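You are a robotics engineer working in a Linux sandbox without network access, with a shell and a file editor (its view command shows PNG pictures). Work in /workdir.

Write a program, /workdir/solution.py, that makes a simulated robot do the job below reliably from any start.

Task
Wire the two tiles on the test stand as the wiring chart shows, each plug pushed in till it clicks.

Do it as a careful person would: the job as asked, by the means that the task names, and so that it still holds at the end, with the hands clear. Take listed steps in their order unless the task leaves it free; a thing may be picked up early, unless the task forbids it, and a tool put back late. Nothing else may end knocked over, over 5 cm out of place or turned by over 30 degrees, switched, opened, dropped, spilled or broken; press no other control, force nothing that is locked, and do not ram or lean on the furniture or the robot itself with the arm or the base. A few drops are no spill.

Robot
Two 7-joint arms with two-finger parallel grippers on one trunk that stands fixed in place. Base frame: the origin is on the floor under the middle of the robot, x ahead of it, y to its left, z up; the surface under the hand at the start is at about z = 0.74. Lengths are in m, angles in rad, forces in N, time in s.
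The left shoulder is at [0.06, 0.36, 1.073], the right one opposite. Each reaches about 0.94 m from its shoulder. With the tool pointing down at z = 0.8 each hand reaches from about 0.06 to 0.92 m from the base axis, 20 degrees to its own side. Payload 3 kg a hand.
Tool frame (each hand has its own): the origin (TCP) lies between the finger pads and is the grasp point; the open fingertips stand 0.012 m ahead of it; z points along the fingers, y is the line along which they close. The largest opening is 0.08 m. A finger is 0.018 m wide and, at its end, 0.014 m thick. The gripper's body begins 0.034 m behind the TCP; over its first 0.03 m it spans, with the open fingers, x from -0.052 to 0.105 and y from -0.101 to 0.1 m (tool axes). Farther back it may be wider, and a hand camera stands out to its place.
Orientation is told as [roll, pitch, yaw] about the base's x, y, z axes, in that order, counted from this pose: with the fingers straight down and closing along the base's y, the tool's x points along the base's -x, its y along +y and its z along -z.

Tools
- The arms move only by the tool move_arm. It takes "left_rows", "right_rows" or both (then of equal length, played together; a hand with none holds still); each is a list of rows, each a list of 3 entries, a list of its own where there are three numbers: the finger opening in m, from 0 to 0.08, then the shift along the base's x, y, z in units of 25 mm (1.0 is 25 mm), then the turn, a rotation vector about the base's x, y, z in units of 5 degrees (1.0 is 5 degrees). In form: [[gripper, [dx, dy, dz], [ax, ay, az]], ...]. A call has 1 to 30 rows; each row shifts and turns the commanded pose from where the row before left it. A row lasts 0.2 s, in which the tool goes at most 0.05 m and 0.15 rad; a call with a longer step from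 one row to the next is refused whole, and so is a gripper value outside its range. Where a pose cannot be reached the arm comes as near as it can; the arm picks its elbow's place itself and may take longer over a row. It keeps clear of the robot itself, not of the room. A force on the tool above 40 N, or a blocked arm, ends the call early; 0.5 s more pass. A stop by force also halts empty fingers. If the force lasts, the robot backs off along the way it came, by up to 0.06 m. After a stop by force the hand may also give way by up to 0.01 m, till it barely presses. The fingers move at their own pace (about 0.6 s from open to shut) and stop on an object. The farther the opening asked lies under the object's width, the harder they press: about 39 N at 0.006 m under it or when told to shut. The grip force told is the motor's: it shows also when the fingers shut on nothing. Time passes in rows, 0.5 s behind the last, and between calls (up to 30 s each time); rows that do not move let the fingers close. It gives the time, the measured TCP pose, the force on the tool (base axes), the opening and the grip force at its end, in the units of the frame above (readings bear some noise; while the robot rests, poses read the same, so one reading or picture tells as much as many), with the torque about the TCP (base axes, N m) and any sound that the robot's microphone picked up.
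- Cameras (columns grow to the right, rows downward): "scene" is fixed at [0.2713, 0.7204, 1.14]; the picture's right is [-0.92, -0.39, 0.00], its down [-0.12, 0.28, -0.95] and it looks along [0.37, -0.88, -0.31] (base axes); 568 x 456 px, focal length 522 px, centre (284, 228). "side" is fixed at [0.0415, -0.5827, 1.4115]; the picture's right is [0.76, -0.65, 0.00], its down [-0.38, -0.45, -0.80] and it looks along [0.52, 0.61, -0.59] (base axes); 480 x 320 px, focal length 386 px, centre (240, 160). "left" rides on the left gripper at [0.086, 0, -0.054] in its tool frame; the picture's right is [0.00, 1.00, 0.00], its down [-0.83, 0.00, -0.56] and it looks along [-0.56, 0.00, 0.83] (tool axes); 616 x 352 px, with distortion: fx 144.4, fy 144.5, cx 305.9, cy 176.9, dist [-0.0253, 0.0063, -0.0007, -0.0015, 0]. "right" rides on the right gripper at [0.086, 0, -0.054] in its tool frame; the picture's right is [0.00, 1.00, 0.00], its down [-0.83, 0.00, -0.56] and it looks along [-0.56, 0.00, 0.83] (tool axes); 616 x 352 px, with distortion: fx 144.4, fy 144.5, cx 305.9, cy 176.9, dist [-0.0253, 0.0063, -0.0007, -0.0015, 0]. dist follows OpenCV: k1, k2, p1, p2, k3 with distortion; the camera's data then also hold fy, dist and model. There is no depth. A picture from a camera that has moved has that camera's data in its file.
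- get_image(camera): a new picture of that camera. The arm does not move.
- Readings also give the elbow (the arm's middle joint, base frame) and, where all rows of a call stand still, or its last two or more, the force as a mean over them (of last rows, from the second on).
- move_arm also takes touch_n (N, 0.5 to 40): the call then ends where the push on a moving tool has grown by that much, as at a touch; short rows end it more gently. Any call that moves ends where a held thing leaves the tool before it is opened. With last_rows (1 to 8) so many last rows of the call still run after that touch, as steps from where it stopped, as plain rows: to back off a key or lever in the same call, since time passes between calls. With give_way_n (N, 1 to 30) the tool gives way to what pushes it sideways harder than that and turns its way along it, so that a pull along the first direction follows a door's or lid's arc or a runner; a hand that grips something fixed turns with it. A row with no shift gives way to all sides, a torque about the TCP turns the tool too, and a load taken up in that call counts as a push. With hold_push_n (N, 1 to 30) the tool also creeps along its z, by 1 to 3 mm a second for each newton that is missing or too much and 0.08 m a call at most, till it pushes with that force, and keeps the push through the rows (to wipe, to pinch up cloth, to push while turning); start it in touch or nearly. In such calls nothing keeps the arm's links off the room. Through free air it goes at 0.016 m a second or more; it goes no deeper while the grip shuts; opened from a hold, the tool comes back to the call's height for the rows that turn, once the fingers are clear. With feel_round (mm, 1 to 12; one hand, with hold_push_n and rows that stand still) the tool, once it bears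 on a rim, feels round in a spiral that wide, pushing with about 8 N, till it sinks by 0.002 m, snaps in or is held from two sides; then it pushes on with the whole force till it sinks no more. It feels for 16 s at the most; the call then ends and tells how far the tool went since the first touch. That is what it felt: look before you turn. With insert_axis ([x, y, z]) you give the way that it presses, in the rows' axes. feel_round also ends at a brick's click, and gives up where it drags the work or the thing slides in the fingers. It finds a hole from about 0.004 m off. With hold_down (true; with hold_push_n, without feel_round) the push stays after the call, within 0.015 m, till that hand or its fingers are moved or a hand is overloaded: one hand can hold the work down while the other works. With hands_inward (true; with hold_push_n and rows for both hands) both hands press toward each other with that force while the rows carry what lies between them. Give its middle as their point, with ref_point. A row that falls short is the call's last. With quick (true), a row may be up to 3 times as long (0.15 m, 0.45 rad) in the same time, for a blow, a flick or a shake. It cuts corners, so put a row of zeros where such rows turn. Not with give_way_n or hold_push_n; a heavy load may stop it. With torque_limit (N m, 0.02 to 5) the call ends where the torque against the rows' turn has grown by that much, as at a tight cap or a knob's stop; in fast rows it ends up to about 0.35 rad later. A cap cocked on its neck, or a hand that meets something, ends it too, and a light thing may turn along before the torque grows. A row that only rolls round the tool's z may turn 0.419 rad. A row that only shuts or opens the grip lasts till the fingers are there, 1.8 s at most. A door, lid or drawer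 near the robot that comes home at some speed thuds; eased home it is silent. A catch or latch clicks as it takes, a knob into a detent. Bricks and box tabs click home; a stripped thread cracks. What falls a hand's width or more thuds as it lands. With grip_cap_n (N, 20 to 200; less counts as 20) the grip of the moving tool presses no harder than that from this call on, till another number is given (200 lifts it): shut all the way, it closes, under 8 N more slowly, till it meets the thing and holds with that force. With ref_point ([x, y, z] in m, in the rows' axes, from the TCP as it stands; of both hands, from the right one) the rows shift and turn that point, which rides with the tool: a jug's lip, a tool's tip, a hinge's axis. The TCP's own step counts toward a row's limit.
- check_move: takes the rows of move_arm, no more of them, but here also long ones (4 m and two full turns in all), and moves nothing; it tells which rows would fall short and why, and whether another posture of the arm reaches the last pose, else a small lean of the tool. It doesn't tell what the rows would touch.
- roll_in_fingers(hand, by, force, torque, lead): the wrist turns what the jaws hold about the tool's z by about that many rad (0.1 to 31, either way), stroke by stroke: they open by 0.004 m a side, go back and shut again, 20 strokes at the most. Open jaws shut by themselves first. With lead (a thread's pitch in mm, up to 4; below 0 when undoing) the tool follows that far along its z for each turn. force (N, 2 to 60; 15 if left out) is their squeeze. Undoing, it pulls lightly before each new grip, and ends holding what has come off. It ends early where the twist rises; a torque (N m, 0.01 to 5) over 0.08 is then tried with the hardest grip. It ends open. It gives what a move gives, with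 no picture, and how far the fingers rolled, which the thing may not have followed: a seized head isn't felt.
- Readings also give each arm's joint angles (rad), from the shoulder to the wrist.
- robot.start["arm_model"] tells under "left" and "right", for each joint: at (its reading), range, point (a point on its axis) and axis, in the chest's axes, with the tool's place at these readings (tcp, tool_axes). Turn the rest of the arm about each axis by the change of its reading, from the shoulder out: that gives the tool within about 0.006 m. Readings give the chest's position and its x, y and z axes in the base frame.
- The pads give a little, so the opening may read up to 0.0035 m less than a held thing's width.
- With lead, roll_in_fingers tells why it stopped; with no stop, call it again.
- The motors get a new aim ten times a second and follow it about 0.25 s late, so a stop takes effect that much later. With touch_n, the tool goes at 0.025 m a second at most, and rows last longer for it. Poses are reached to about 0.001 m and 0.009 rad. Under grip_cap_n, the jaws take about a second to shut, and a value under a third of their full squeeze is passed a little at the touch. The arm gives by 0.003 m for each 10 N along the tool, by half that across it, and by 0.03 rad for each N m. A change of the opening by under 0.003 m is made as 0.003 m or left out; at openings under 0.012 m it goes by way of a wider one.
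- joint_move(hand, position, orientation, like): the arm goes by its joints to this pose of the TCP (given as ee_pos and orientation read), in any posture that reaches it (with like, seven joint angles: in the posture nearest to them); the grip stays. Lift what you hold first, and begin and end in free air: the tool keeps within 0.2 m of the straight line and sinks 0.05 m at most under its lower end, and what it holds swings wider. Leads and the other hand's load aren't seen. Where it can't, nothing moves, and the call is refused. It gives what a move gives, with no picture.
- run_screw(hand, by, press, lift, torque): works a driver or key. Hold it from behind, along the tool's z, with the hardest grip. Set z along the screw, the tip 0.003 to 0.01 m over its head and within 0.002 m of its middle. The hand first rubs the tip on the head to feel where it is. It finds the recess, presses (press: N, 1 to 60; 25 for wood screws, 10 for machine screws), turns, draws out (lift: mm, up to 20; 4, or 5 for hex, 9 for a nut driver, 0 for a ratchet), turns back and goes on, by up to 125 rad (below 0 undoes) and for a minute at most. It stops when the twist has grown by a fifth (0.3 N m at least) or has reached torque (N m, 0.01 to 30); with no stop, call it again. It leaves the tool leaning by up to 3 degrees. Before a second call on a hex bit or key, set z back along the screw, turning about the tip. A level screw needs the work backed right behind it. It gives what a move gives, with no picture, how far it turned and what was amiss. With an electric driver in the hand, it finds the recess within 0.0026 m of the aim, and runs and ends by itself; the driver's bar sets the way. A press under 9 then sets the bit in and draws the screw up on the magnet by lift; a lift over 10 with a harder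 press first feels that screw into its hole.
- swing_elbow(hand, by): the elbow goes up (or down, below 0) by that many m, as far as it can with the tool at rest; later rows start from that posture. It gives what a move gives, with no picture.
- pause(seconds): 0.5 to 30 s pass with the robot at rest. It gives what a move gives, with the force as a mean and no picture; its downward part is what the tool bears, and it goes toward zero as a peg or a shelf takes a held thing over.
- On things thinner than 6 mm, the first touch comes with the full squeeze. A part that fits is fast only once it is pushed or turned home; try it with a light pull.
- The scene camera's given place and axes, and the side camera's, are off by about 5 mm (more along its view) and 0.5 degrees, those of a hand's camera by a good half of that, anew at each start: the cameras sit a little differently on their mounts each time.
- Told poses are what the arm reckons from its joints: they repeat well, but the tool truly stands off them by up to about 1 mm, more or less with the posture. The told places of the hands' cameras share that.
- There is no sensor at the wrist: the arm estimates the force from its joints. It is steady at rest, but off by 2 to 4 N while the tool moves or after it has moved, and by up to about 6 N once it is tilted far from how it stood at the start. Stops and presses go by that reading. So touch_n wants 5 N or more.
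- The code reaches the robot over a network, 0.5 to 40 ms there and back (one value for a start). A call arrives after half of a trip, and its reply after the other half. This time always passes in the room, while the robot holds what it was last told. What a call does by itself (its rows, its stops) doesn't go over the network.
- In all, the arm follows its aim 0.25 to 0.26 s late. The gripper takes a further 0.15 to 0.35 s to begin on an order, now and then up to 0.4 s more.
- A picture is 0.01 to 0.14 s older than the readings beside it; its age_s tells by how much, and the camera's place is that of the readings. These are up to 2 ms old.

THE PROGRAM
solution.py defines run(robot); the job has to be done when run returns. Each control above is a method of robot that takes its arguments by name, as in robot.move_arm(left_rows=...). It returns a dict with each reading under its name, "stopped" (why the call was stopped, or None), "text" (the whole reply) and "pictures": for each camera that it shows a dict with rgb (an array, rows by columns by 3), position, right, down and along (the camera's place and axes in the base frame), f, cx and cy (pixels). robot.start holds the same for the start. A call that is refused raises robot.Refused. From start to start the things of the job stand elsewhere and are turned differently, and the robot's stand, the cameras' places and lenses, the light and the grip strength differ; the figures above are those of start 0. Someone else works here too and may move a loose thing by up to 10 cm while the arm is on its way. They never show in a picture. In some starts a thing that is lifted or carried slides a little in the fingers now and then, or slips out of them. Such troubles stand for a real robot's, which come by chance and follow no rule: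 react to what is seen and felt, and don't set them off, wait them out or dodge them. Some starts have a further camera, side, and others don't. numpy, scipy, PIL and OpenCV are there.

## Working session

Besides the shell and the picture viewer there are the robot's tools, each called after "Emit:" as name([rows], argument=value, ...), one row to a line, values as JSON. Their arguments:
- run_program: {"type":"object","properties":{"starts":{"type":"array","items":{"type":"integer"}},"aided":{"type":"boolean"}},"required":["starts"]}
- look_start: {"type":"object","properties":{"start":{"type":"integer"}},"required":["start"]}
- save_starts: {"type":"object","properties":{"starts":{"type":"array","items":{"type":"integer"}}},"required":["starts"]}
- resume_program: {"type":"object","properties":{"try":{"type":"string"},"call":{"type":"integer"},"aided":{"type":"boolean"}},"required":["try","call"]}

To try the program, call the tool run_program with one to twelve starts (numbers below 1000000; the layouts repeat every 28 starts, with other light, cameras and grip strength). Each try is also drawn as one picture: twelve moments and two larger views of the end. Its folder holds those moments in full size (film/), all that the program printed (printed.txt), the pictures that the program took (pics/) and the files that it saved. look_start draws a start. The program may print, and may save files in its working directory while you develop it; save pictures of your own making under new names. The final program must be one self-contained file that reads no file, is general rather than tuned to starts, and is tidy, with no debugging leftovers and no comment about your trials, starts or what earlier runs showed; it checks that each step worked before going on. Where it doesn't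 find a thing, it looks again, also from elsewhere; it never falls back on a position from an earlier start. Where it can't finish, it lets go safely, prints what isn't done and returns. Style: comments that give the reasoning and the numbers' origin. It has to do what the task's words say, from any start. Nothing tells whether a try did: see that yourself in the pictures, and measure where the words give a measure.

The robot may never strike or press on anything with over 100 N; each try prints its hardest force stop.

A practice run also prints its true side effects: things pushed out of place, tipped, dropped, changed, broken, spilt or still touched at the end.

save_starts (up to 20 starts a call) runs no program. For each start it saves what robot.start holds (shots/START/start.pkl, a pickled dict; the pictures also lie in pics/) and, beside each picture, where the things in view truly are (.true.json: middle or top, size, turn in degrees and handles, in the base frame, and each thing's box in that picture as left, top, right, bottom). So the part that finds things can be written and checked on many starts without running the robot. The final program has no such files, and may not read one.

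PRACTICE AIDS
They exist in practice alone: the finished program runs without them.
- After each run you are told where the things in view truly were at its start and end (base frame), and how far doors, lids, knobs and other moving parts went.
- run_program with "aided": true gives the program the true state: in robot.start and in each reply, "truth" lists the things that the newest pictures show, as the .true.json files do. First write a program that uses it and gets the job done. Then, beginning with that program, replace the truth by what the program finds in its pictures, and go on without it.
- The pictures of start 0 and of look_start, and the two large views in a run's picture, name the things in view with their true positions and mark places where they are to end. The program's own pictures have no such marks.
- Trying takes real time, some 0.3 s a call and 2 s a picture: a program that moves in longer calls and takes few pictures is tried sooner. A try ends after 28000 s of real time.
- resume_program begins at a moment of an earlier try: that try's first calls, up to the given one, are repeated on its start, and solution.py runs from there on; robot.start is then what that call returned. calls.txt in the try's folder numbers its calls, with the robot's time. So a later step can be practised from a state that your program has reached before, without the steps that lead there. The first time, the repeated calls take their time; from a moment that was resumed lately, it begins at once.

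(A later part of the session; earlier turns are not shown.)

Emit:
run_program(starts=[74,83,78,80,81,82,59,68,56,57,58,67])

```text
start 74: the program ran to its end; ended at 808 s after 536 calls; force stops 2, the hardest at 40 N; side effects: none; picture: runs/026_start74/film.png
truly, at the start (base frame, m): power lead middle [0.483, 0.108, 0.744]; power plug middle [0.571, 0.167, 0.747], turned -81.0 degrees; power plug middle [0.583, 0.073, 0.747], turned -85.0 degrees; data lead middle [0.547, 0.098, 0.743]; data plug middle [0.652, 0.115, 0.747], turned -107.0 degrees; data plug middle [0.626, 0.023, 0.747], turned -105.0 degrees; data lead middle [0.567, -0.09, 0.743]; data plug middle [0.655, -0.028, 0.747], turned -81.0 degrees; data plug middle [0.67, -0.123, 0.747], turned -81.0 degrees; power lead middle [0.451, -0.127, 0.743]; power plug middle [0.557, -0.125, 0.747], turned -116.0 degrees; power plug middle [0.515, -0.212, 0.747], turned -116.0 degrees; tile test stand middle [0.781, 0.013, 0.801], turned -95.0 degrees
truly, at the end (base frame, m): power lead middle [0.694, 0.154, 0.798]; power plug middle [0.727, 0.063, 0.802], turned -95.0 degrees; power plug middle [0.739, 0.178, 0.802], turned -96.0 degrees; data lead middle [0.661, 0.136, 0.779]; data plug middle [0.747, 0.239, 0.802], turned -94.0 degrees; data plug middle [0.726, 0.019, 0.802], turned -98.0 degrees; data lead middle [0.644, 0.024, 0.78]; data plug middle [0.735, 0.116, 0.802], turned -94.0 degrees; data plug middle [0.717, -0.079, 0.802], turned -96.0 degrees; power lead middle [0.623, -0.075, 0.785]; power plug middle [0.719, -0.025, 0.802], turned -95.0 degrees; power plug middle [0.709, -0.141, 0.802], turned -96.0 degrees; thumb nut middle [0.57, 0.418, 0.747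], turned -90.0 degrees; controller card middle [0.568, 0.48, 0.747], turned -90.0 degrees; sign surround middle [0.48, 0.585, 0.752], turned -90.0 degrees; red dot matrix block middle [0.568, 0.545, 0.747], turned -80.0 degrees
tile A 5V - driver 5V A: the fingers did not close on the plug alone
All four leads clicked home.

start 83: the program ran to its end; ended at 691 s after 445 calls; force stops 0; side effects: none; picture: runs/026_start83/film.png
truly, at the start (base frame, m): power lead middle [0.458, 0.155, 0.743]; power plug middle [0.547, 0.213, 0.747], turned -83.0 degrees; power plug middle [0.558, 0.118, 0.747], turned -83.0 degrees; data lead middle [0.548, 0.092, 0.743]; data plug middle [0.636, 0.118, 0.747], turned -93.0 degrees; data plug middle [0.631, 0.022, 0.747], turned -93.0 degrees; data lead middle [0.562, -0.082, 0.743]; data plug middle [0.662, -0.043, 0.747], turned -95.0 degrees; data plug middle [0.654, -0.139, 0.747], turned -95.0 degrees; power lead middle [0.554, -0.304, 0.743]; power plug middle [0.609, -0.213, 0.747], turned -58.0 degrees; power plug middle [0.66, -0.295, 0.747], turned -58.0 degrees; thumb nut middle [0.57, 0.468, 0.747], turned -90.0 degrees; thumb nut middle [0.64, 0.468, 0.747], turned -90.0 degrees; controller card middle [0.568, 0.53, 0.747], turned -90.0 degrees; buzzer middle [0.64, 0.53, 0.753], turned -90.0 degrees
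truly, at the end (base frame, m): power lead middle [0.654, 0.189, 0.803]; power plug middle [0.735, 0.114, 0.802], turned -92.0 degrees; power plug middle [0.735, 0.228, 0.802], turned -82.0 degrees; data lead middle [0.666, 0.184, 0.779]; data plug middle [0.737, 0.29, 0.802], turned -88.0 degrees; data plug middle [0.737, 0.07, 0.802], turned -92.0 degrees; data lead middle [0.666, 0.069, 0.774]; data plug middle [0.737, -0.029, 0.802], turned -91.0 degrees; data plug middle [0.737, 0.166, 0.802], turned -88.0 degrees; power lead middle [0.659, -0.019, 0.787]; power plug middle [0.735, -0.09, 0.802], turned -92.0 degrees; power plug middle [0.735, 0.025, 0.802], turned -90.0 degrees; thumb nut middle [0.57, 0.468, 0.747], turned -90.0 degrees; controller card middle [0.568, 0.53, 0.747], turned -90.0 degrees; thumb nut middle [0.64, 0.468, 0.747], turned -90.0 degrees; buzzer middle [0.64, 0.53, 0.753], turned -90.0 degrees
tile A 5V - driver 5V A: the fingers missed the cord
All four leads clicked home.

start 78: the program ran to its end; ended at 600 s after 393 calls; force stops 2, the hardest at 40 N; side effects: none; picture: runs/026_start78/film.png
truly, at the start (base frame, m): power lead middle [0.584, 0.25, 0.743]; power plug middle [0.639, 0.341, 0.747], turned -58.0 degrees; power plug middle [0.69, 0.26, 0.747], turned -58.0 degrees; data lead middle [0.571, 0.064, 0.743]; data plug middle [0.647, 0.141, 0.747], turned -71.0 degrees; data plug middle [0.678, 0.051, 0.747], turned -71.0 degrees; data lead middle [0.606, -0.083, 0.743]; data plug middle [0.699, -0.048, 0.747], turned -87.0 degrees; data plug middle [0.704, -0.144, 0.747], turned -87.0 degrees; power lead middle [0.468, -0.116, 0.743]; power plug middle [0.562, -0.065, 0.747],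 turned -88.0 degrees; power plug middle [0.564, -0.161, 0.747], turned -88.0 degrees; thumb nut middle [0.57, 0.468, 0.747], turned -90.0 degrees; tile test stand middle [0.796, -0.025, 0.801], turned -90.0 degrees; thumb nut middle [0.64, 0.468, 0.747], turned -90.0 degrees
truly, at the end (base frame, m): power lead middle [0.66, 0.071, 0.788]; power plug middle [0.739, 0.019, 0.802], turned -92.0 degrees; power plug middle [0.737, 0.134, 0.802], turned -87.0 degrees; data lead middle [0.662, 0.085, 0.783]; data plug middle [0.739, 0.196, 0.802], turned -87.0 degrees; data plug middle [0.741, -0.025, 0.802], turned -92.0 degrees; data lead middle [0.658, -0.018, 0.784]; data plug middle [0.741, 0.072, 0.802], turned -89.0 degrees; data plug middle [0.741, -0.123, 0.802], turned -90.0 degrees; power lead middle [0.648, -0.128, 0.784]; power plug middle [0.739, -0.069, 0.802], turned -90.0 degrees; power plug middle [0.74, -0.186, 0.802], turned -89.0 degrees; thumb nut middle [0.57, 0.468, 0.747], turned -90.0 degrees; controller card middle [0.568, 0.53, 0.747], turned -90.0 degrees; thumb nut middle [0.64, 0.468, 0.747], turned -90.0 degrees; buzzer middle [0.64, 0.53, 0.753], turned -90.0 degrees
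All four leads clicked home.

start 80: the program ran to its end; ended at 581 s after 399 calls; force stops 0; side effects: none; picture: runs/026_start80/film.png
truly, at the start (base frame, m): power lead middle [0.559, 0.133, 0.743]; power plug middle [0.65, 0.189, 0.747], turned -85.0 degrees; power plug middle [0.657, 0.093, 0.747], turned -85.0 degrees; data lead middle [0.591, -0.017, 0.743]; data plug middle [0.686, 0.034, 0.747], turned -88.0 degrees; data plug middle [0.689, -0.062, 0.747], turned -88.0 degrees; data lead middle [0.549, -0.184, 0.743]; data plug middle [0.623, -0.106, 0.747], turned -70.0 degrees; data plug middle [0.656, -0.196, 0.747], turned -70.0 degrees; power lead middle [0.479, -0.227, 0.744]; power plug middle [0.582, -0.185, 0.747], turned -88.0 degrees; power plug middle [0.566, -0.281, 0.747], turned -91.0 degrees; thumb nut middle [0.64, 0.368, 0.747], turned -90.0 degrees; thumb nut middle [0.57, 0.368, 0.747], turned -90.0 degrees; buzzer middle [0.64, 0.43, 0.753], turned -90.0 degrees
truly, at the end (base frame, m): power lead middle [0.655, 0.006, 0.788]; power plug middle [0.733, -0.051, 0.802], turned -94.0 degrees; power plug middle [0.736, 0.063, 0.802], turned -89.0 degrees; data lead middle [0.66, 0.016, 0.78]; data plug middle [0.739, 0.125, 0.802], turned -89.0 degrees; data plug middle [0.734, -0.095, 0.802], turned -93.0 degrees; data lead middle [0.651, -0.093, 0.78]; data plug middle [0.737, 0.002, 0.802], turned -90.0 degrees; data plug middle [0.731, -0.193, 0.802], turned -93.0 degrees; power lead middle [0.638, -0.196, 0.784]; power plug middle [0.731, -0.14, 0.802], turned -92.0 degrees; power plug middle [0.728, -0.256, 0.802], turned -91.0 degrees; controller card middle [0.568, 0.43, 0.747], turned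 -90.0 degrees; sign surround middle [0.48, 0.535, 0.752], turned -90.0 degrees; thumb nut middle [0.57, 0.368, 0.747], turned -90.0 degrees; red dot matrix block middle [0.568, 0.495, 0.747], turned -80.0 degrees
All four leads clicked home.

start 81: the program ran to its end; ended at 578 s after 401 calls; force stops 0; side effects: none; picture: runs/026_start81/film.png
truly, at the start (base frame, m): power lead middle [0.563, 0.242, 0.743]; power plug middle [0.669, 0.241, 0.747], turned -118.0 degrees; power plug middle [0.624, 0.156, 0.747], turned -118.0 degrees; data lead middle [0.584, 0.048, 0.743]; data plug middle [0.675, 0.105, 0.747], turned -84.0 degrees; data plug middle [0.684, 0.01, 0.747], turned -84.0 degrees; data lead middle [0.579, -0.111, 0.743]; data plug middle [0.683, -0.081, 0.747], turned -100.0 degrees; data plug middle [0.666, -0.175, 0.747], turned -100.0 degrees; power lead middle [0.596, -0.192, 0.744]; power plug middle [0.677, -0.123, 0.747], turned -76.0 degrees; power plug middle [0.7, -0.216, 0.747], turned -76.0 degrees; tile test stand middle [0.827, -0.029, 0.801], turned -86.0 degrees
truly, at the end (base frame, m): power lead middle [0.685, 0.059, 0.787]; power plug middle [0.767, 0.011, 0.802], turned -87.0 degrees; power plug middle [0.757, 0.126, 0.801], turned -83.0 degrees; data lead middle [0.687, 0.072, 0.782]; data plug middle [0.755, 0.188, 0.802], turned -83.0 degrees; data plug middle [0.772, -0.032, 0.802], turned -87.0 degrees; data lead middle [0.689, -0.04, 0.782]; data plug middle [0.765, 0.064, 0.802], turned -84.0 degrees; data plug middle [0.78, -0.13, 0.802], turned -87.0 degrees; power lead middle [0.686, -0.143, 0.786]; power plug middle [0.773, -0.077, 0.802], turned -86.0 degrees; power plug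 middle [0.782, -0.192, 0.802], turned -86.0 degrees; thumb nut middle [0.62, 0.418, 0.747], turned -90.0 degrees; controller card middle [0.618, 0.48, 0.747], turned -90.0 degrees; sign surround middle [0.53, 0.585, 0.752], turned -90.0 degrees; red dot matrix block middle [0.618, 0.545, 0.747], turned -80.0 degrees
All four leads clicked home.

start 82: the program ran to its end; ended at 564 s after 384 calls; force stops 0; side effects: none; picture: runs/026_start82/film.png
truly, at the start (base frame, m): power lead middle [0.508, 0.141, 0.743]; power plug middle [0.598, 0.203, 0.747], turned -81.0 degrees; power plug middle [0.605, 0.107, 0.747], turned -81.0 degrees; data lead middle [0.542, 0.13, 0.744]; data plug middle [0.645, 0.162, 0.747], turned -99.0 degrees; data plug middle [0.63, 0.067, 0.747], turned -98.0 degrees; data lead middle [0.553, -0.054, 0.743]; data plug middle [0.636, 0.015, 0.747], turned -77.0 degrees; data plug middle [0.658, -0.078, 0.747], turned -77.0 degrees; power lead middle [0.514, -0.168, 0.743]; power plug middle [0.569, -0.077, 0.747], turned -57.0 degrees; power plug middle [0.62, -0.157, 0.747], turned -58.0 degrees; thumb nut middle [0.57, 0.468, 0.747], turned -90.0 degrees; thumb nut middle [0.64, 0.468, 0.747], turned -90.0 degrees; buzzer middle [0.64, 0.53, 0.753], turned -90.0 degrees; controller card middle [0.568, 0.53, 0.747], turned -90.0 degrees
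truly, at the end (base frame, m): power lead middle [0.657, 0.181, 0.786]; power plug middle [0.753, 0.232, 0.802], turned -95.0 degrees; power plug middle [0.744, 0.116, 0.802], turned -96.0 degrees; data lead middle [0.673, 0.19, 0.786]; data plug middle [0.762, 0.293, 0.802], turned -93.0 degrees; data plug middle [0.741, 0.073, 0.802], turned -98.0 degrees; data lead middle [0.674, 0.077, 0.778]; data plug middle [0.733, -0.025, 0.802], turned -96.0 degrees; data plug middle [0.75, 0.169, 0.802], turned -94.0 degrees; power lead middle [0.639, -0.026, 0.783]; power plug middle [0.736, 0.028, 0.802], turned -95.0 degrees; power plug middle [0.725, -0.087, 0.802], turned -95.0 degrees; thumb nut middle [0.57, 0.468, 0.747], turned -90.0 degrees; controller card middle [0.568, 0.53, 0.747], turned -90.0 degrees; thumb nut middle [0.64, 0.468, 0.747], turned -90.0 degrees; buzzer middle [0.64, 0.53, 0.753], turned -90.0 degrees
All four leads clicked home.

start 59: the program ran to its end; ended at 662 s after 448 calls; force stops 0; side effects: none; picture: runs/026_start59/film.png
truly, at the start (base frame, m): power lead middle [0.535, 0.086, 0.744]; power plug middle [0.625, 0.144, 0.747], turned -83.0 degrees; power plug middle [0.634, 0.048, 0.747], turned -83.0 degrees; data lead middle [0.608, 0.081, 0.743]; data plug middle [0.7, 0.138, 0.747], turned -85.0 degrees; data plug middle [0.709, 0.042, 0.747], turned -85.0 degrees; data lead middle [0.603, -0.106, 0.743]; data plug middle [0.699, -0.061, 0.747], turned -92.0 degrees; data plug middle [0.7, -0.157, 0.747], turned -92.0 degrees; power lead middle [0.608, -0.141, 0.744]; power plug middle [0.71, -0.111, 0.747], turned -99.0 degrees; power plug middle [0.692, -0.205, 0.747], turned -102.0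 degrees; tile test stand middle [0.811, -0.065, 0.801], turned -91.0 degrees
truly, at the end (base frame, m): power lead middle [0.665, 0.042, 0.782]; power plug middle [0.758, 0.097, 0.802], turned -91.0 degrees; power plug middle [0.754, -0.019, 0.802], turned -91.0 degrees; data lead middle [0.684, 0.05, 0.777]; data plug middle [0.761, 0.158, 0.802], turned -89.0 degrees; data plug middle [0.756, -0.063, 0.802], turned -94.0 degrees; data lead middle [0.673, -0.062, 0.781]; data plug middle [0.758, 0.034, 0.802], turned -91.0 degrees; data plug middle [0.754, -0.161, 0.802], turned -93.0 degrees; power lead middle [0.66, -0.164, 0.785]; power plug middle [0.754, -0.107, 0.802], turned -91.0 degrees; power plug middle [0.75, -0.223, 0.802], turned -91.0 degrees; thumb nut middle [0.62, 0.418, 0.747], turned -90.0 degrees; controller card middle [0.618, 0.48, 0.747], turned -90.0 degrees; sign surround middle [0.53, 0.585, 0.752], turned -90.0 degrees; red dot matrix block middle [0.618, 0.545, 0.747], turned -80.0 degrees
All four leads clicked home.

start 68: the program ran to its end; ended at 636 s after 445 calls; force stops 0; side effects: none; picture: runs/026_start68/film.png
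truly, at the start (base frame, m): power lead middle [0.541, 0.116, 0.743]; power plug middle [0.609, 0.198, 0.747], turned -67.0 degrees; power plug middle [0.647, 0.11, 0.747], turned -67.0 degrees; data lead middle [0.636, 0.181, 0.743]; data plug middle [0.735, 0.223, 0.747], turned -93.0 degrees; data plug middle [0.729, 0.128, 0.747], turned -93.0 degrees; data lead middle [0.619, -0.064, 0.743]; data plug middle [0.704, 0.003, 0.747], turned -78.0 degrees; data plug middle [0.724, -0.091, 0.747], turned -78.0 degrees; power lead middle [0.706, -0.3, 0.743]; power plug middle [0.8, -0.251, 0.747], turned -89.0 degrees; power plug middle [0.802, -0.347, 0.747], turned -89.0 degrees; thumb nut middle [0.62, 0.468, 0.747], turned -90.0 degrees
truly, at the end (base frame, m): power lead middle [0.679, 0.148, 0.782]; power plug middle [0.769, 0.208, 0.801], turned -89.0 degrees; power plug middle [0.771, 0.093, 0.801], turned -90.0 degrees; data lead middle [0.695, 0.159, 0.782]; data plug middle [0.771, 0.27, 0.802], turned -87.0 degrees; data plug middle [0.774, 0.049, 0.802], turned -92.0 degrees; data lead middle [0.69, 0.047, 0.784]; data plug middle [0.772, 0.146, 0.802], turned -87.0 degrees; data plug middle [0.775, -0.049, 0.802], turned -90.0 degrees; power lead middle [0.696, -0.045, 0.787]; power plug middle [0.774, -0.111, 0.802], turned -91.0 degrees; power plug middle [0.772, 0.004, 0.802], turned -89.0 degrees; thumb nut middle [0.62, 0.468, 0.747], turned -90.0 degrees; controller card middle [0.618, 0.53, 0.747], turned -90.0 degrees; sign surround middle [0.53, 0.635, 0.752], turned -90.0 degrees; thumb nut middle [0.69, 0.468, 0.747], turned -90.0 degrees
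All four leads clicked home.

start 56: the program ran to its end; ended at 534 s after 362 calls; force stops 0; side effects: none; picture: runs/026_start56/film.png
truly, at the start (base frame, m): power lead middle [0.429, 0.149, 0.743]; power plug middle [0.491, 0.235, 0.747], turned -63.0 degrees; power plug middle [0.535, 0.149, 0.747], turned -63.0 degrees; data lead middle [0.515, 0.081, 0.743]; data plug middle [0.609, 0.142, 0.747], turned -88.0 degrees; data plug middle [0.612, 0.046, 0.747], turned -88.0 degrees; data lead middle [0.504, -0.097, 0.743]; data plug middle [0.604, -0.056, 0.747], turned -94.0 degrees; data plug middle [0.597, -0.152, 0.747], turned -94.0 degrees; power lead middle [0.516, -0.362, 0.743]; power plug middle [0.585, -0.282, 0.747], turned -68.0 degrees; power plug middle [0.622, -0.371, 0.747], turned -68.0 degrees; tile test stand middle [0.731, -0.058, 0.801], turned -97.0 degrees
truly, at the end (base frame, m): power lead middle [0.609, 0.051, 0.789]; power plug middle [0.679, -0.006, 0.802], turned -100.0 degrees; power plug middle [0.694, 0.108, 0.802], turned -95.0 degrees; data lead middle [0.612, 0.068, 0.785]; data plug middle [0.704, 0.169, 0.802], turned -95.0 degrees; data plug middle [0.676, -0.05, 0.802], turned -100.0 degrees; data lead middle [0.592, -0.039, 0.785]; data plug middle [0.689, 0.046, 0.802], turned -96.0 degrees; data plug middle [0.663, -0.147, 0.802], turned -99.0 degrees; power lead middle [0.588, -0.127, 0.785]; power plug middle [0.653, -0.208, 0.802], turned -99.0 degrees; power plug middle [0.668, -0.094, 0.802], turned -98.0 degrees; thumb nut middle [0.52, 0.418, 0.747], turned -90.0 degrees; controller card middle [0.518, 0.48, 0.747], turned -90.0 degrees; buzzer middle [0.59, 0.48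, 0.753], turned -90.0 degrees; thumb nut middle [0.59, 0.418, 0.747], turned -90.0 degrees
All four leads clicked home.

start 57: the program ran to its end; ended at 577 s after 384 calls; force stops 1, the hardest at 40 N; side effects: none; picture: runs/026_start57/film.png
truly, at the start (base frame, m): power lead middle [0.525, 0.283, 0.743]; power plug middle [0.631, 0.283, 0.747], turned -117.0 degrees; power plug middle [0.588, 0.198, 0.747], turned -117.0 degrees; data lead middle [0.449, -0.023, 0.744]; data plug middle [0.554, 0.003, 0.747], turned -102.0 degrees; data plug middle [0.533, -0.091, 0.747], turned -103.0 degrees; data lead middle [0.5, -0.08, 0.743]; data plug middle [0.606, -0.062, 0.747], turned -107.0 degrees; data plug middle [0.579, -0.154, 0.747], turned -107.0 degrees; power lead middle [0.501, -0.25, 0.743]; power plug middle [0.607, -0.262, 0.747], turned -123.0 degrees; power plug middle [0.554, -0.342, 0.747], turned -123.0 degrees; tile test stand middle [0.742, -0.008, 0.801], turned -83.0 degrees; wiring chart middle [0.929, -0.03, 0.898], turned -90.0 degrees
truly, at the end (base frame, m): power lead middle [0.594, 0.083, 0.79]; power plug middle [0.68, 0.03, 0.802], turned -86.0 degrees; power plug middle [0.668, 0.143, 0.802], turned -81.0 degrees; data lead middle [0.597, 0.086, 0.784]; data plug middle [0.662, 0.205, 0.802], turned -81.0 degrees; data plug middle [0.687, -0.014, 0.802], turned -86.0 degrees; data lead middle [0.603, -0.025, 0.786]; data plug middle [0.676, 0.082, 0.802], turned -82.0 degrees; data plug middle [0.699, -0.112, 0.802], turned -84.0 degrees; power lead middle [0.621, -0.11, 0.786]; power plug middle [0.704, -0.173, 0.802], turned -85.0 degrees; power plug middle [0.691, -0.059, 0.802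], turned -83.0 degrees; thumb nut middle [0.52, 0.418, 0.747], turned -90.0 degrees; controller card middle [0.518, 0.48, 0.747], turned -90.0 degrees; buzzer middle [0.59, 0.48, 0.753], turned -90.0 degrees; thumb nut middle [0.59, 0.418, 0.747], turned -90.0 degrees
All four leads clicked home.

start 58: the program ran to its end; ended at 752 s after 470 calls; force stops 0; side effects: none; picture: runs/026_start58/film.png
truly, at the start (base frame, m): power lead middle [0.432, 0.231, 0.743]; power plug middle [0.49, 0.32, 0.747], turned -60.0 degrees; power plug middle [0.538, 0.237, 0.747], turned -60.0 degrees; data lead middle [0.474, 0.104, 0.743]; data plug middle [0.571, 0.15, 0.747], turned -91.0 degrees; data plug middle [0.57, 0.054, 0.747], turned -91.0 degrees; data lead middle [0.4, 0.02, 0.744]; data plug middle [0.496, 0.07, 0.747], turned -89.0 degrees; data plug middle [0.497, -0.026, 0.747], turned -89.0 degrees; power lead middle [0.592, -0.31, 0.743]; power plug middle [0.68, -0.252, 0.747], turned -83.0 degrees; power plug middle [0.691, -0.347, 0.747], turned -83.0 degrees; tile test stand middle [0.68, 0.042, 0.801], turned -85.0 degrees; thumb nut middle [0.47, 0.468, 0.747], turned -90.0 degrees; thumb nut middle [0.54, 0.468, 0.747], turned -90.0 degrees
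truly, at the end (base frame, m): power lead middle [0.535, 0.13, 0.788]; power plug middle [0.619, 0.081, 0.802], turned -87.0 degrees; power plug middle [0.608, 0.195, 0.802], turned -82.0 degrees; data lead middle [0.538, 0.14, 0.779]; data plug middle [0.604, 0.257, 0.802], turned -82.0 degrees; data plug middle [0.625, 0.038, 0.802], turned -87.0 degrees; data lead middle [0.54, 0.029, 0.786]; data plug middle [0.616, 0.134, 0.802], turned -83.0 degrees; data plug middle [0.634, -0.06, 0.802], turned -86.0 degrees; power lead middle [0.584, -0.041, 0.805]; power plug middle [0.637, -0.123, 0.802], turned -85.0 degrees; power plug middle [0.627, -0.007, 0.802], turned -87.0 degrees; thumb nut middle [0.47, 0.468, 0.747], turned -90.0 degrees; thumb nut middle [0.54, 0.468, 0.747], turned -90.0 degrees; controller card middle [0.468, 0.53, 0.747], turned -90.0 degrees; buzzer middle [0.54, 0.53, 0.753], turned -90.0 degrees
driver 5V B - tile B 5V: the plug sits askew in the fingers
driver 5V B - tile B 5V: the plug sits askew in the fingers
driver 5V B - tile B 5V: the fingers missed the cord
All four leads clicked home.

start 67: the program ran to its end; ended at 598 s after 390 calls; force stops 0; side effects: none; picture: runs/026_start67/film.png
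truly, at the start (base frame, m): power lead middle [0.581, 0.353, 0.743]; power plug middle [0.687, 0.35, 0.747], turned -118.0 degrees; power plug middle [0.642, 0.266, 0.747], turned -118.0 degrees; data lead middle [0.519, 0.102, 0.743]; data plug middle [0.627, 0.101, 0.747], turned -117.0 degrees; data plug middle [0.583, 0.015, 0.747], turned -117.0 degrees; data lead middle [0.578, -0.045, 0.743]; data plug middle [0.69, -0.038, 0.747], turned -118.0 degrees; data plug middle [0.645, -0.123, 0.747], turned -118.0 degrees; power lead middle [0.509, -0.178, 0.743]; power plug middle [0.614, -0.194, 0.747], turned -126.0 degrees; power plug middle [0.558, -0.272, 0.747], turned -126.0 degrees; thumb nut middle [0.57, 0.468, 0.747], turned -90.0 degrees; thumb nut middle [0.64, 0.468, 0.747], turned -90.0 degrees; buzzer middle [0.64, 0.53, 0.753], turned -90.0 degrees; controller card middle [0.568, 0.53, 0.747], turned -90.0 degrees
truly, at the end (base frame, m): power lead middle [0.692, 0.078, 0.801]; power plug middle [0.726, 0.056, 0.802], turned -85.0 degrees; power plug middle [0.721, 0.171, 0.802], turned -87.0 degrees; data lead middle [0.647, 0.118, 0.785]; data plug middle [0.72, 0.233, 0.802], turned -85.0 degrees; data plug middle [0.731, 0.012, 0.802], turned -90.0 degrees; data lead middle [0.647, 0.003, 0.785]; data plug middle [0.726, 0.109, 0.802], turned -86.0 degrees; data plug middle [0.736, -0.086, 0.802], turned -89.0 degrees; power lead middle [0.659, -0.078, 0.785]; power plug middle [0.736, -0.148, 0.802], turned -89.0 degrees; power plug middle [0.732, -0.032, 0.802], turned -87.0 degrees; thumb nut middle [0.57, 0.468, 0.747], turned -90.0 degrees; controller card middle [0.568, 0.53, 0.747], turned -90.0 degrees; thumb nut middle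 [0.64, 0.468, 0.747], turned -90.0 degrees; buzzer middle [0.64, 0.53, 0.753], turned -90.0 degrees
All four leads clicked home.
```

View /workdir/runs/026_start58/film.png

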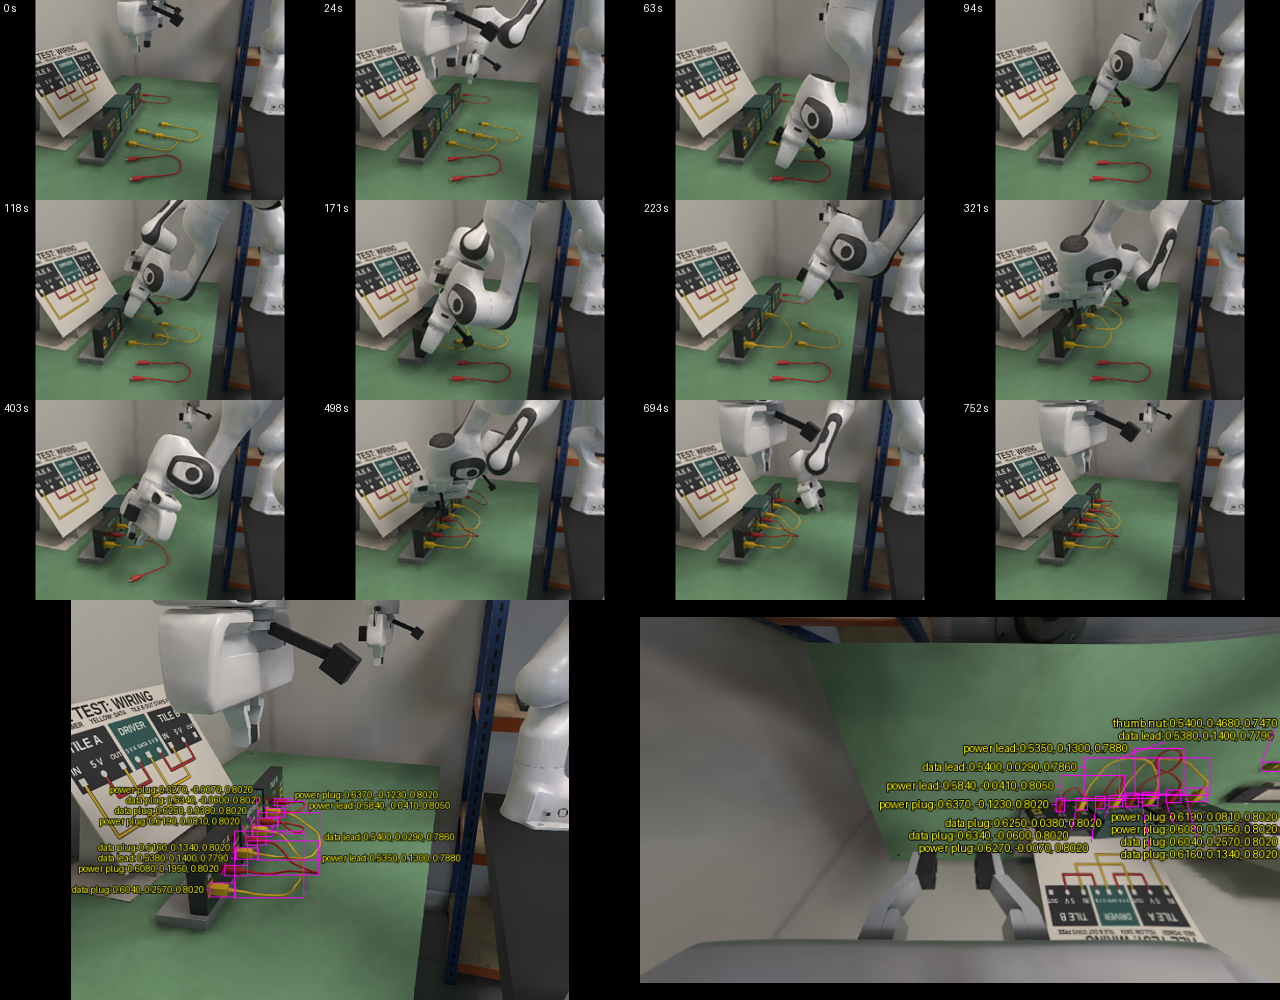

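```bash
cd /workdir && for s in 74 78 57 58 83; do echo == $s; grep -n -i -E "stop|force" runs/026_start$s/calls.txt | cut -c1-220 | head; done; sed -n 1,12p runs/026_start58/calls.txt | cut -c1-200; cat mp.py; ls runs/026_start58/pics | wc -l
```

```text
== 74
== 78
== 57
== 58
== 83
1 1.9 s joint_move
2 3.5 s joint_move
3 4.3 s move_arm
4 4.3 s get_image
5 5.6 s joint_move
6 6.3 s move_arm
7 7.0 s move_arm
8 7.1 s get_image
9 8.1 s move_arm
10 8.8 s move_arm
11 8.8 s get_image
12 10.5 s move_arm
import sys,cv2,glob,numpy as np
run,cols,sc=sys.argv[1],int(sys.argv[2]),float(sys.argv[3]); T=[]
for n in sys.argv[4:]:
    p=glob.glob(f'{run}/pics/{int(n):03d}_*.png')[0]; im=cv2.resize(cv2.imread(p)[::-1,::-1],None,fx=sc,fy=sc,interpolation=cv2.INTER_CUBIC)
    cv2.putText(im,p.split('/')[-1][:-4],(5,20),0,0.6,(255,255,255),2); T.append(im)
while len(T)%cols: T.append(T[0]*0)
cv2.imwrite('v/m.png',np.vstack([np.hstack(T[i:i+cols]) for i in range(0,len(T),cols)]))
146
```

```bash
cd /workdir && ls runs/026_start58/pics | grep png | tail -32 | tr '\n' ' '; echo; grep get_image runs/026_start58/calls.txt | tail -28 | tr '\n' ';'
```

```text
283_left.png 311_left.png 316_left.png 319_left.png 325_left.png 354_right.png 358_right.png 362_right.png 367_right.png 393_right.png 397_right.png 401_right.png 411_right.png 415_right.png 418_right.png 423_right.png 431_right.png 435_right.png 438_right.png 444_right.png 451_right.png 455_right.png 463_right.png 466_right.png 469_right.png 472_right.png 475_right.png 479_right.png 482_right.png 488_right.png 514_left.png 518_right.png 
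286 427.0 s get_image;314 462.9 s get_image;318 468.3 s get_image;321 472.6 s get_image;326 488.9 s get_image;351 519.1 s get_image;355 523.5 s get_image;358 527.9 s get_image;367 560.0 s get_image;371 566.6 s get_image;374 571.0 s get_image;379 584.4 s get_image;386 602.1 s get_image;390 607.3 s get_image;393 611.6 s get_image;398 625.0 s get_image;405 642.5 s get_image;409 650.6 s get_image;416 660.0 s get_image;419 663.8 s get_image;422 667.5 s get_image;425 673.0 s get_image;428 678.5 s get_image;432 686.5 s get_image;435 690.8 s get_image;440 709.1 s get_image;465 743.1 s get_image;469 749.3 s get_image;
```

```bash
cd /workdir && python mp.py runs/026_start58 3 0.85 393 401 411 415 423 431 435 444 451 455 463 466 469 475 518
```

```text
(no output)
```

View /workdir/v/m.png

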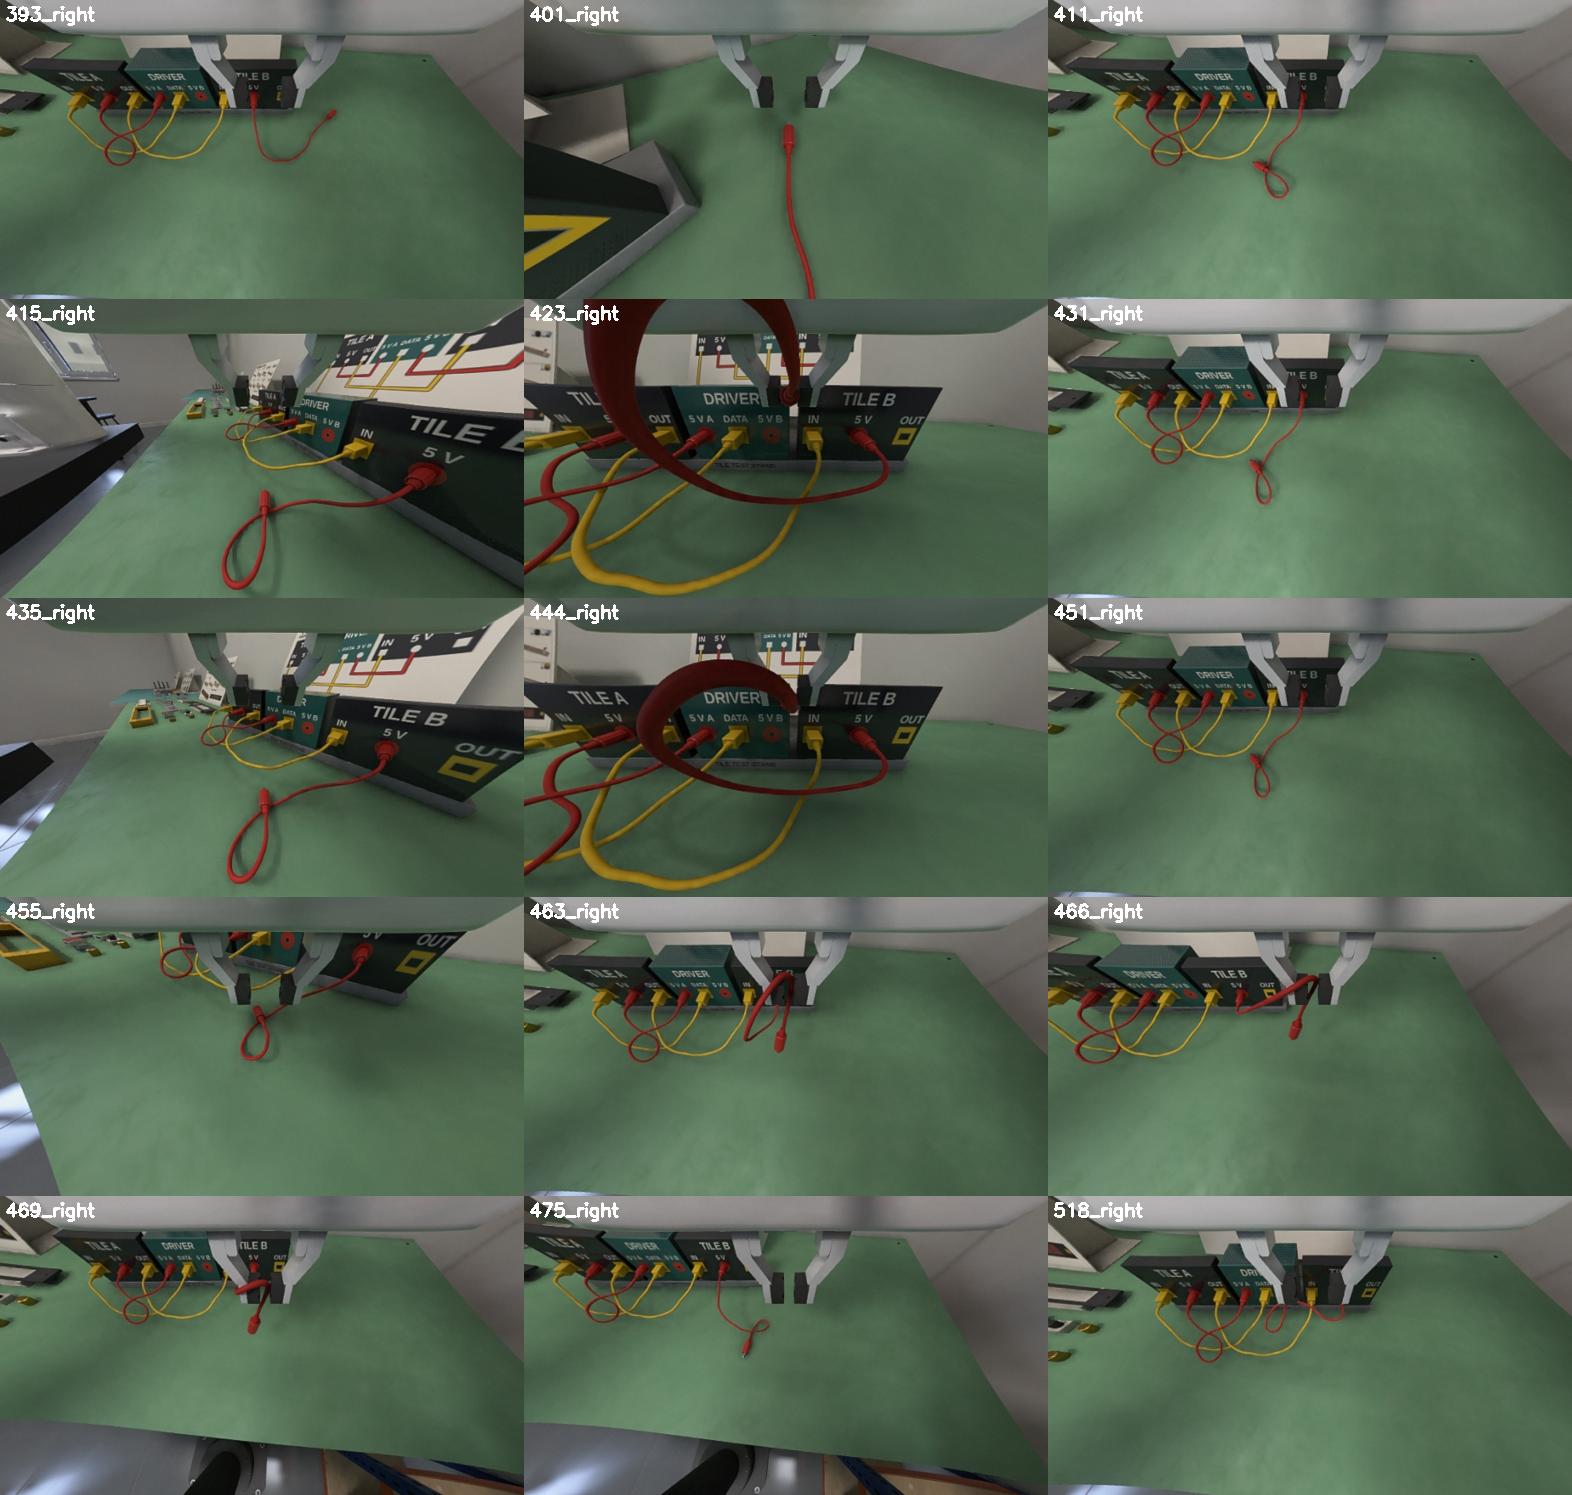

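```bash
cd /workdir && for s in 83 74; do ls runs/026_start$s/pics | grep png | tail -40 | tr '\n' ' '; echo; cat runs/026_start$s/printed.txt; done; ls runs/026_start83; cat spy.py; cat calls.py; cat mk.sh
```

```text
163_right.png 169_right.png 201_left.png 206_left.png 209_left.png 215_left.png 244_left.png 248_left.png 256_left.png 260_left.png 270_left.png 273_left.png 277_left.png 280_left.png 284_left.png 294_left.png 297_left.png 301_left.png 304_left.png 308_left.png 318_left.png 322_left.png 326_left.png 331_left.png 359_left.png 362_left.png 365_left.png 369_left.png 372_left.png 378_left.png 406_right.png 410_right.png 413_right.png 419_right.png 447_right.png 451_right.png 454_right.png 460_right.png 488_left.png 492_right.png 
tile A 5V - driver 5V A: the fingers missed the cord
All four leads clicked home.
266_left.png 276_left.png 279_left.png 282_left.png 286_left.png 290_left.png 293_left.png 299_left.png 325_left.png 328_left.png 331_left.png 335_left.png 339_left.png 342_left.png 351_left.png 354_left.png 357_left.png 360_left.png 365_left.png 374_left.png 379_left.png 388_left.png 393_left.png 396_left.png 401_left.png 421_left.png 442_left.png 469_right.png 473_right.png 483_right.png 487_right.png 490_right.png 495_right.png 516_right.png 543_right.png 547_right.png 550_right.png 555_right.png 582_left.png 586_right.png 
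tile A 5V - driver 5V A: the fingers did not close on the plug alone
All four leads clicked home.
calls.txt
film
film.png
pics
printed.txt
solution.py


import pickle, sys
LOG = []
class Spy:
    def __init__(s, r): s._r = r; s.start = r.start; s.Refused = r.Refused; LOG.append(('start', {}, r.start))
    def __getattr__(s, n):
        def f(**k):
            out = getattr(s._r, n)(**k); LOG.append((n, k, out))
            return out
        return f
def _wrap(name, brief):
    old = getattr(Job, name)
    def new(self, *a, **k):
        LOG.append(('tag', (name, *brief(self, *a, **k)), None)); out = old(self, *a, **k)
        if name in ('push_home', 'carry', 'rake', 'drag'): LOG.append(('tag', (name + '=', out), None))
        return out
    setattr(Job, name, new)
_wrap('push_home', lambda s, hand, front, *a: (hand.name, hand.stand.origin, hand.stand.heading, front[0], a))
_wrap('connect', lambda s, hand, site, grip, socket, onward: (socket, np.degrees(grip[:2]).round()))
for _n in ('carry', 'rake', 'drag'): _wrap(_n, lambda s, site: (site.plug.colour, s.stand.local(site.plug.centre).round(3), round(np.degrees(site.plug.heading))))
_run = run
def run(robot):
    try: _run(Spy(robot))
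    finally: pickle.dump(LOG, open('log.pkl', 'wb'))
import sys,pickle,numpy as np
np.set_printoptions(precision=3,suppress=True,linewidth=220)
L=pickle.load(open(sys.argv[1]+'/log.pkl','rb')); a,b=int(sys.argv[2]),int(sys.argv[3]); i=0
for n,k,r in L[1:]:
    if n=='tag':
        if a<=i<=b and k[0]!='pic': print('   #',*[str(x)[:60] for x in k])
        continue
    i+=1
    if not a<=i<=b: continue
    if n=='get_image':
        st=[(t['centre'],t['yaw'],t['tilt']) for t in r.get('truth',[]) if 'stand' in t['name']]; print(i,'pic',k['camera'],st); continue
    h=k.get('hand') or ('left' if 'left_rows' in k else 'right')
    if h+'_ee_pos' in r: print(i,n[:5],h[0],np.array(r[h+'_ee_pos']),np.array(r[h+'_force']).round(0),r[h+'_width'],r.get('heard',''),(r['stopped'] or '')[:80])
cd /workdir && cat fin/a_base.py fin/b_vision.py fin/c_hand.py fin/d_plan.py fin/e_job.py > final.py && python3 -c "import final" && awk 'length>120{print FILENAME": "FNR": "length}' final.py
```

```bash
cd /workdir && python mp.py runs/026_start83 3 0.85 256 260 270 277 284 294 301 308 318 326 331 359 369 378 488 && cp v/m.png v/m1.png && python mp.py runs/026_start74 3 0.85 276 286 325 335 339 342 351 357 360 365 374 379 388 401 582
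```

```text
(no output)
```

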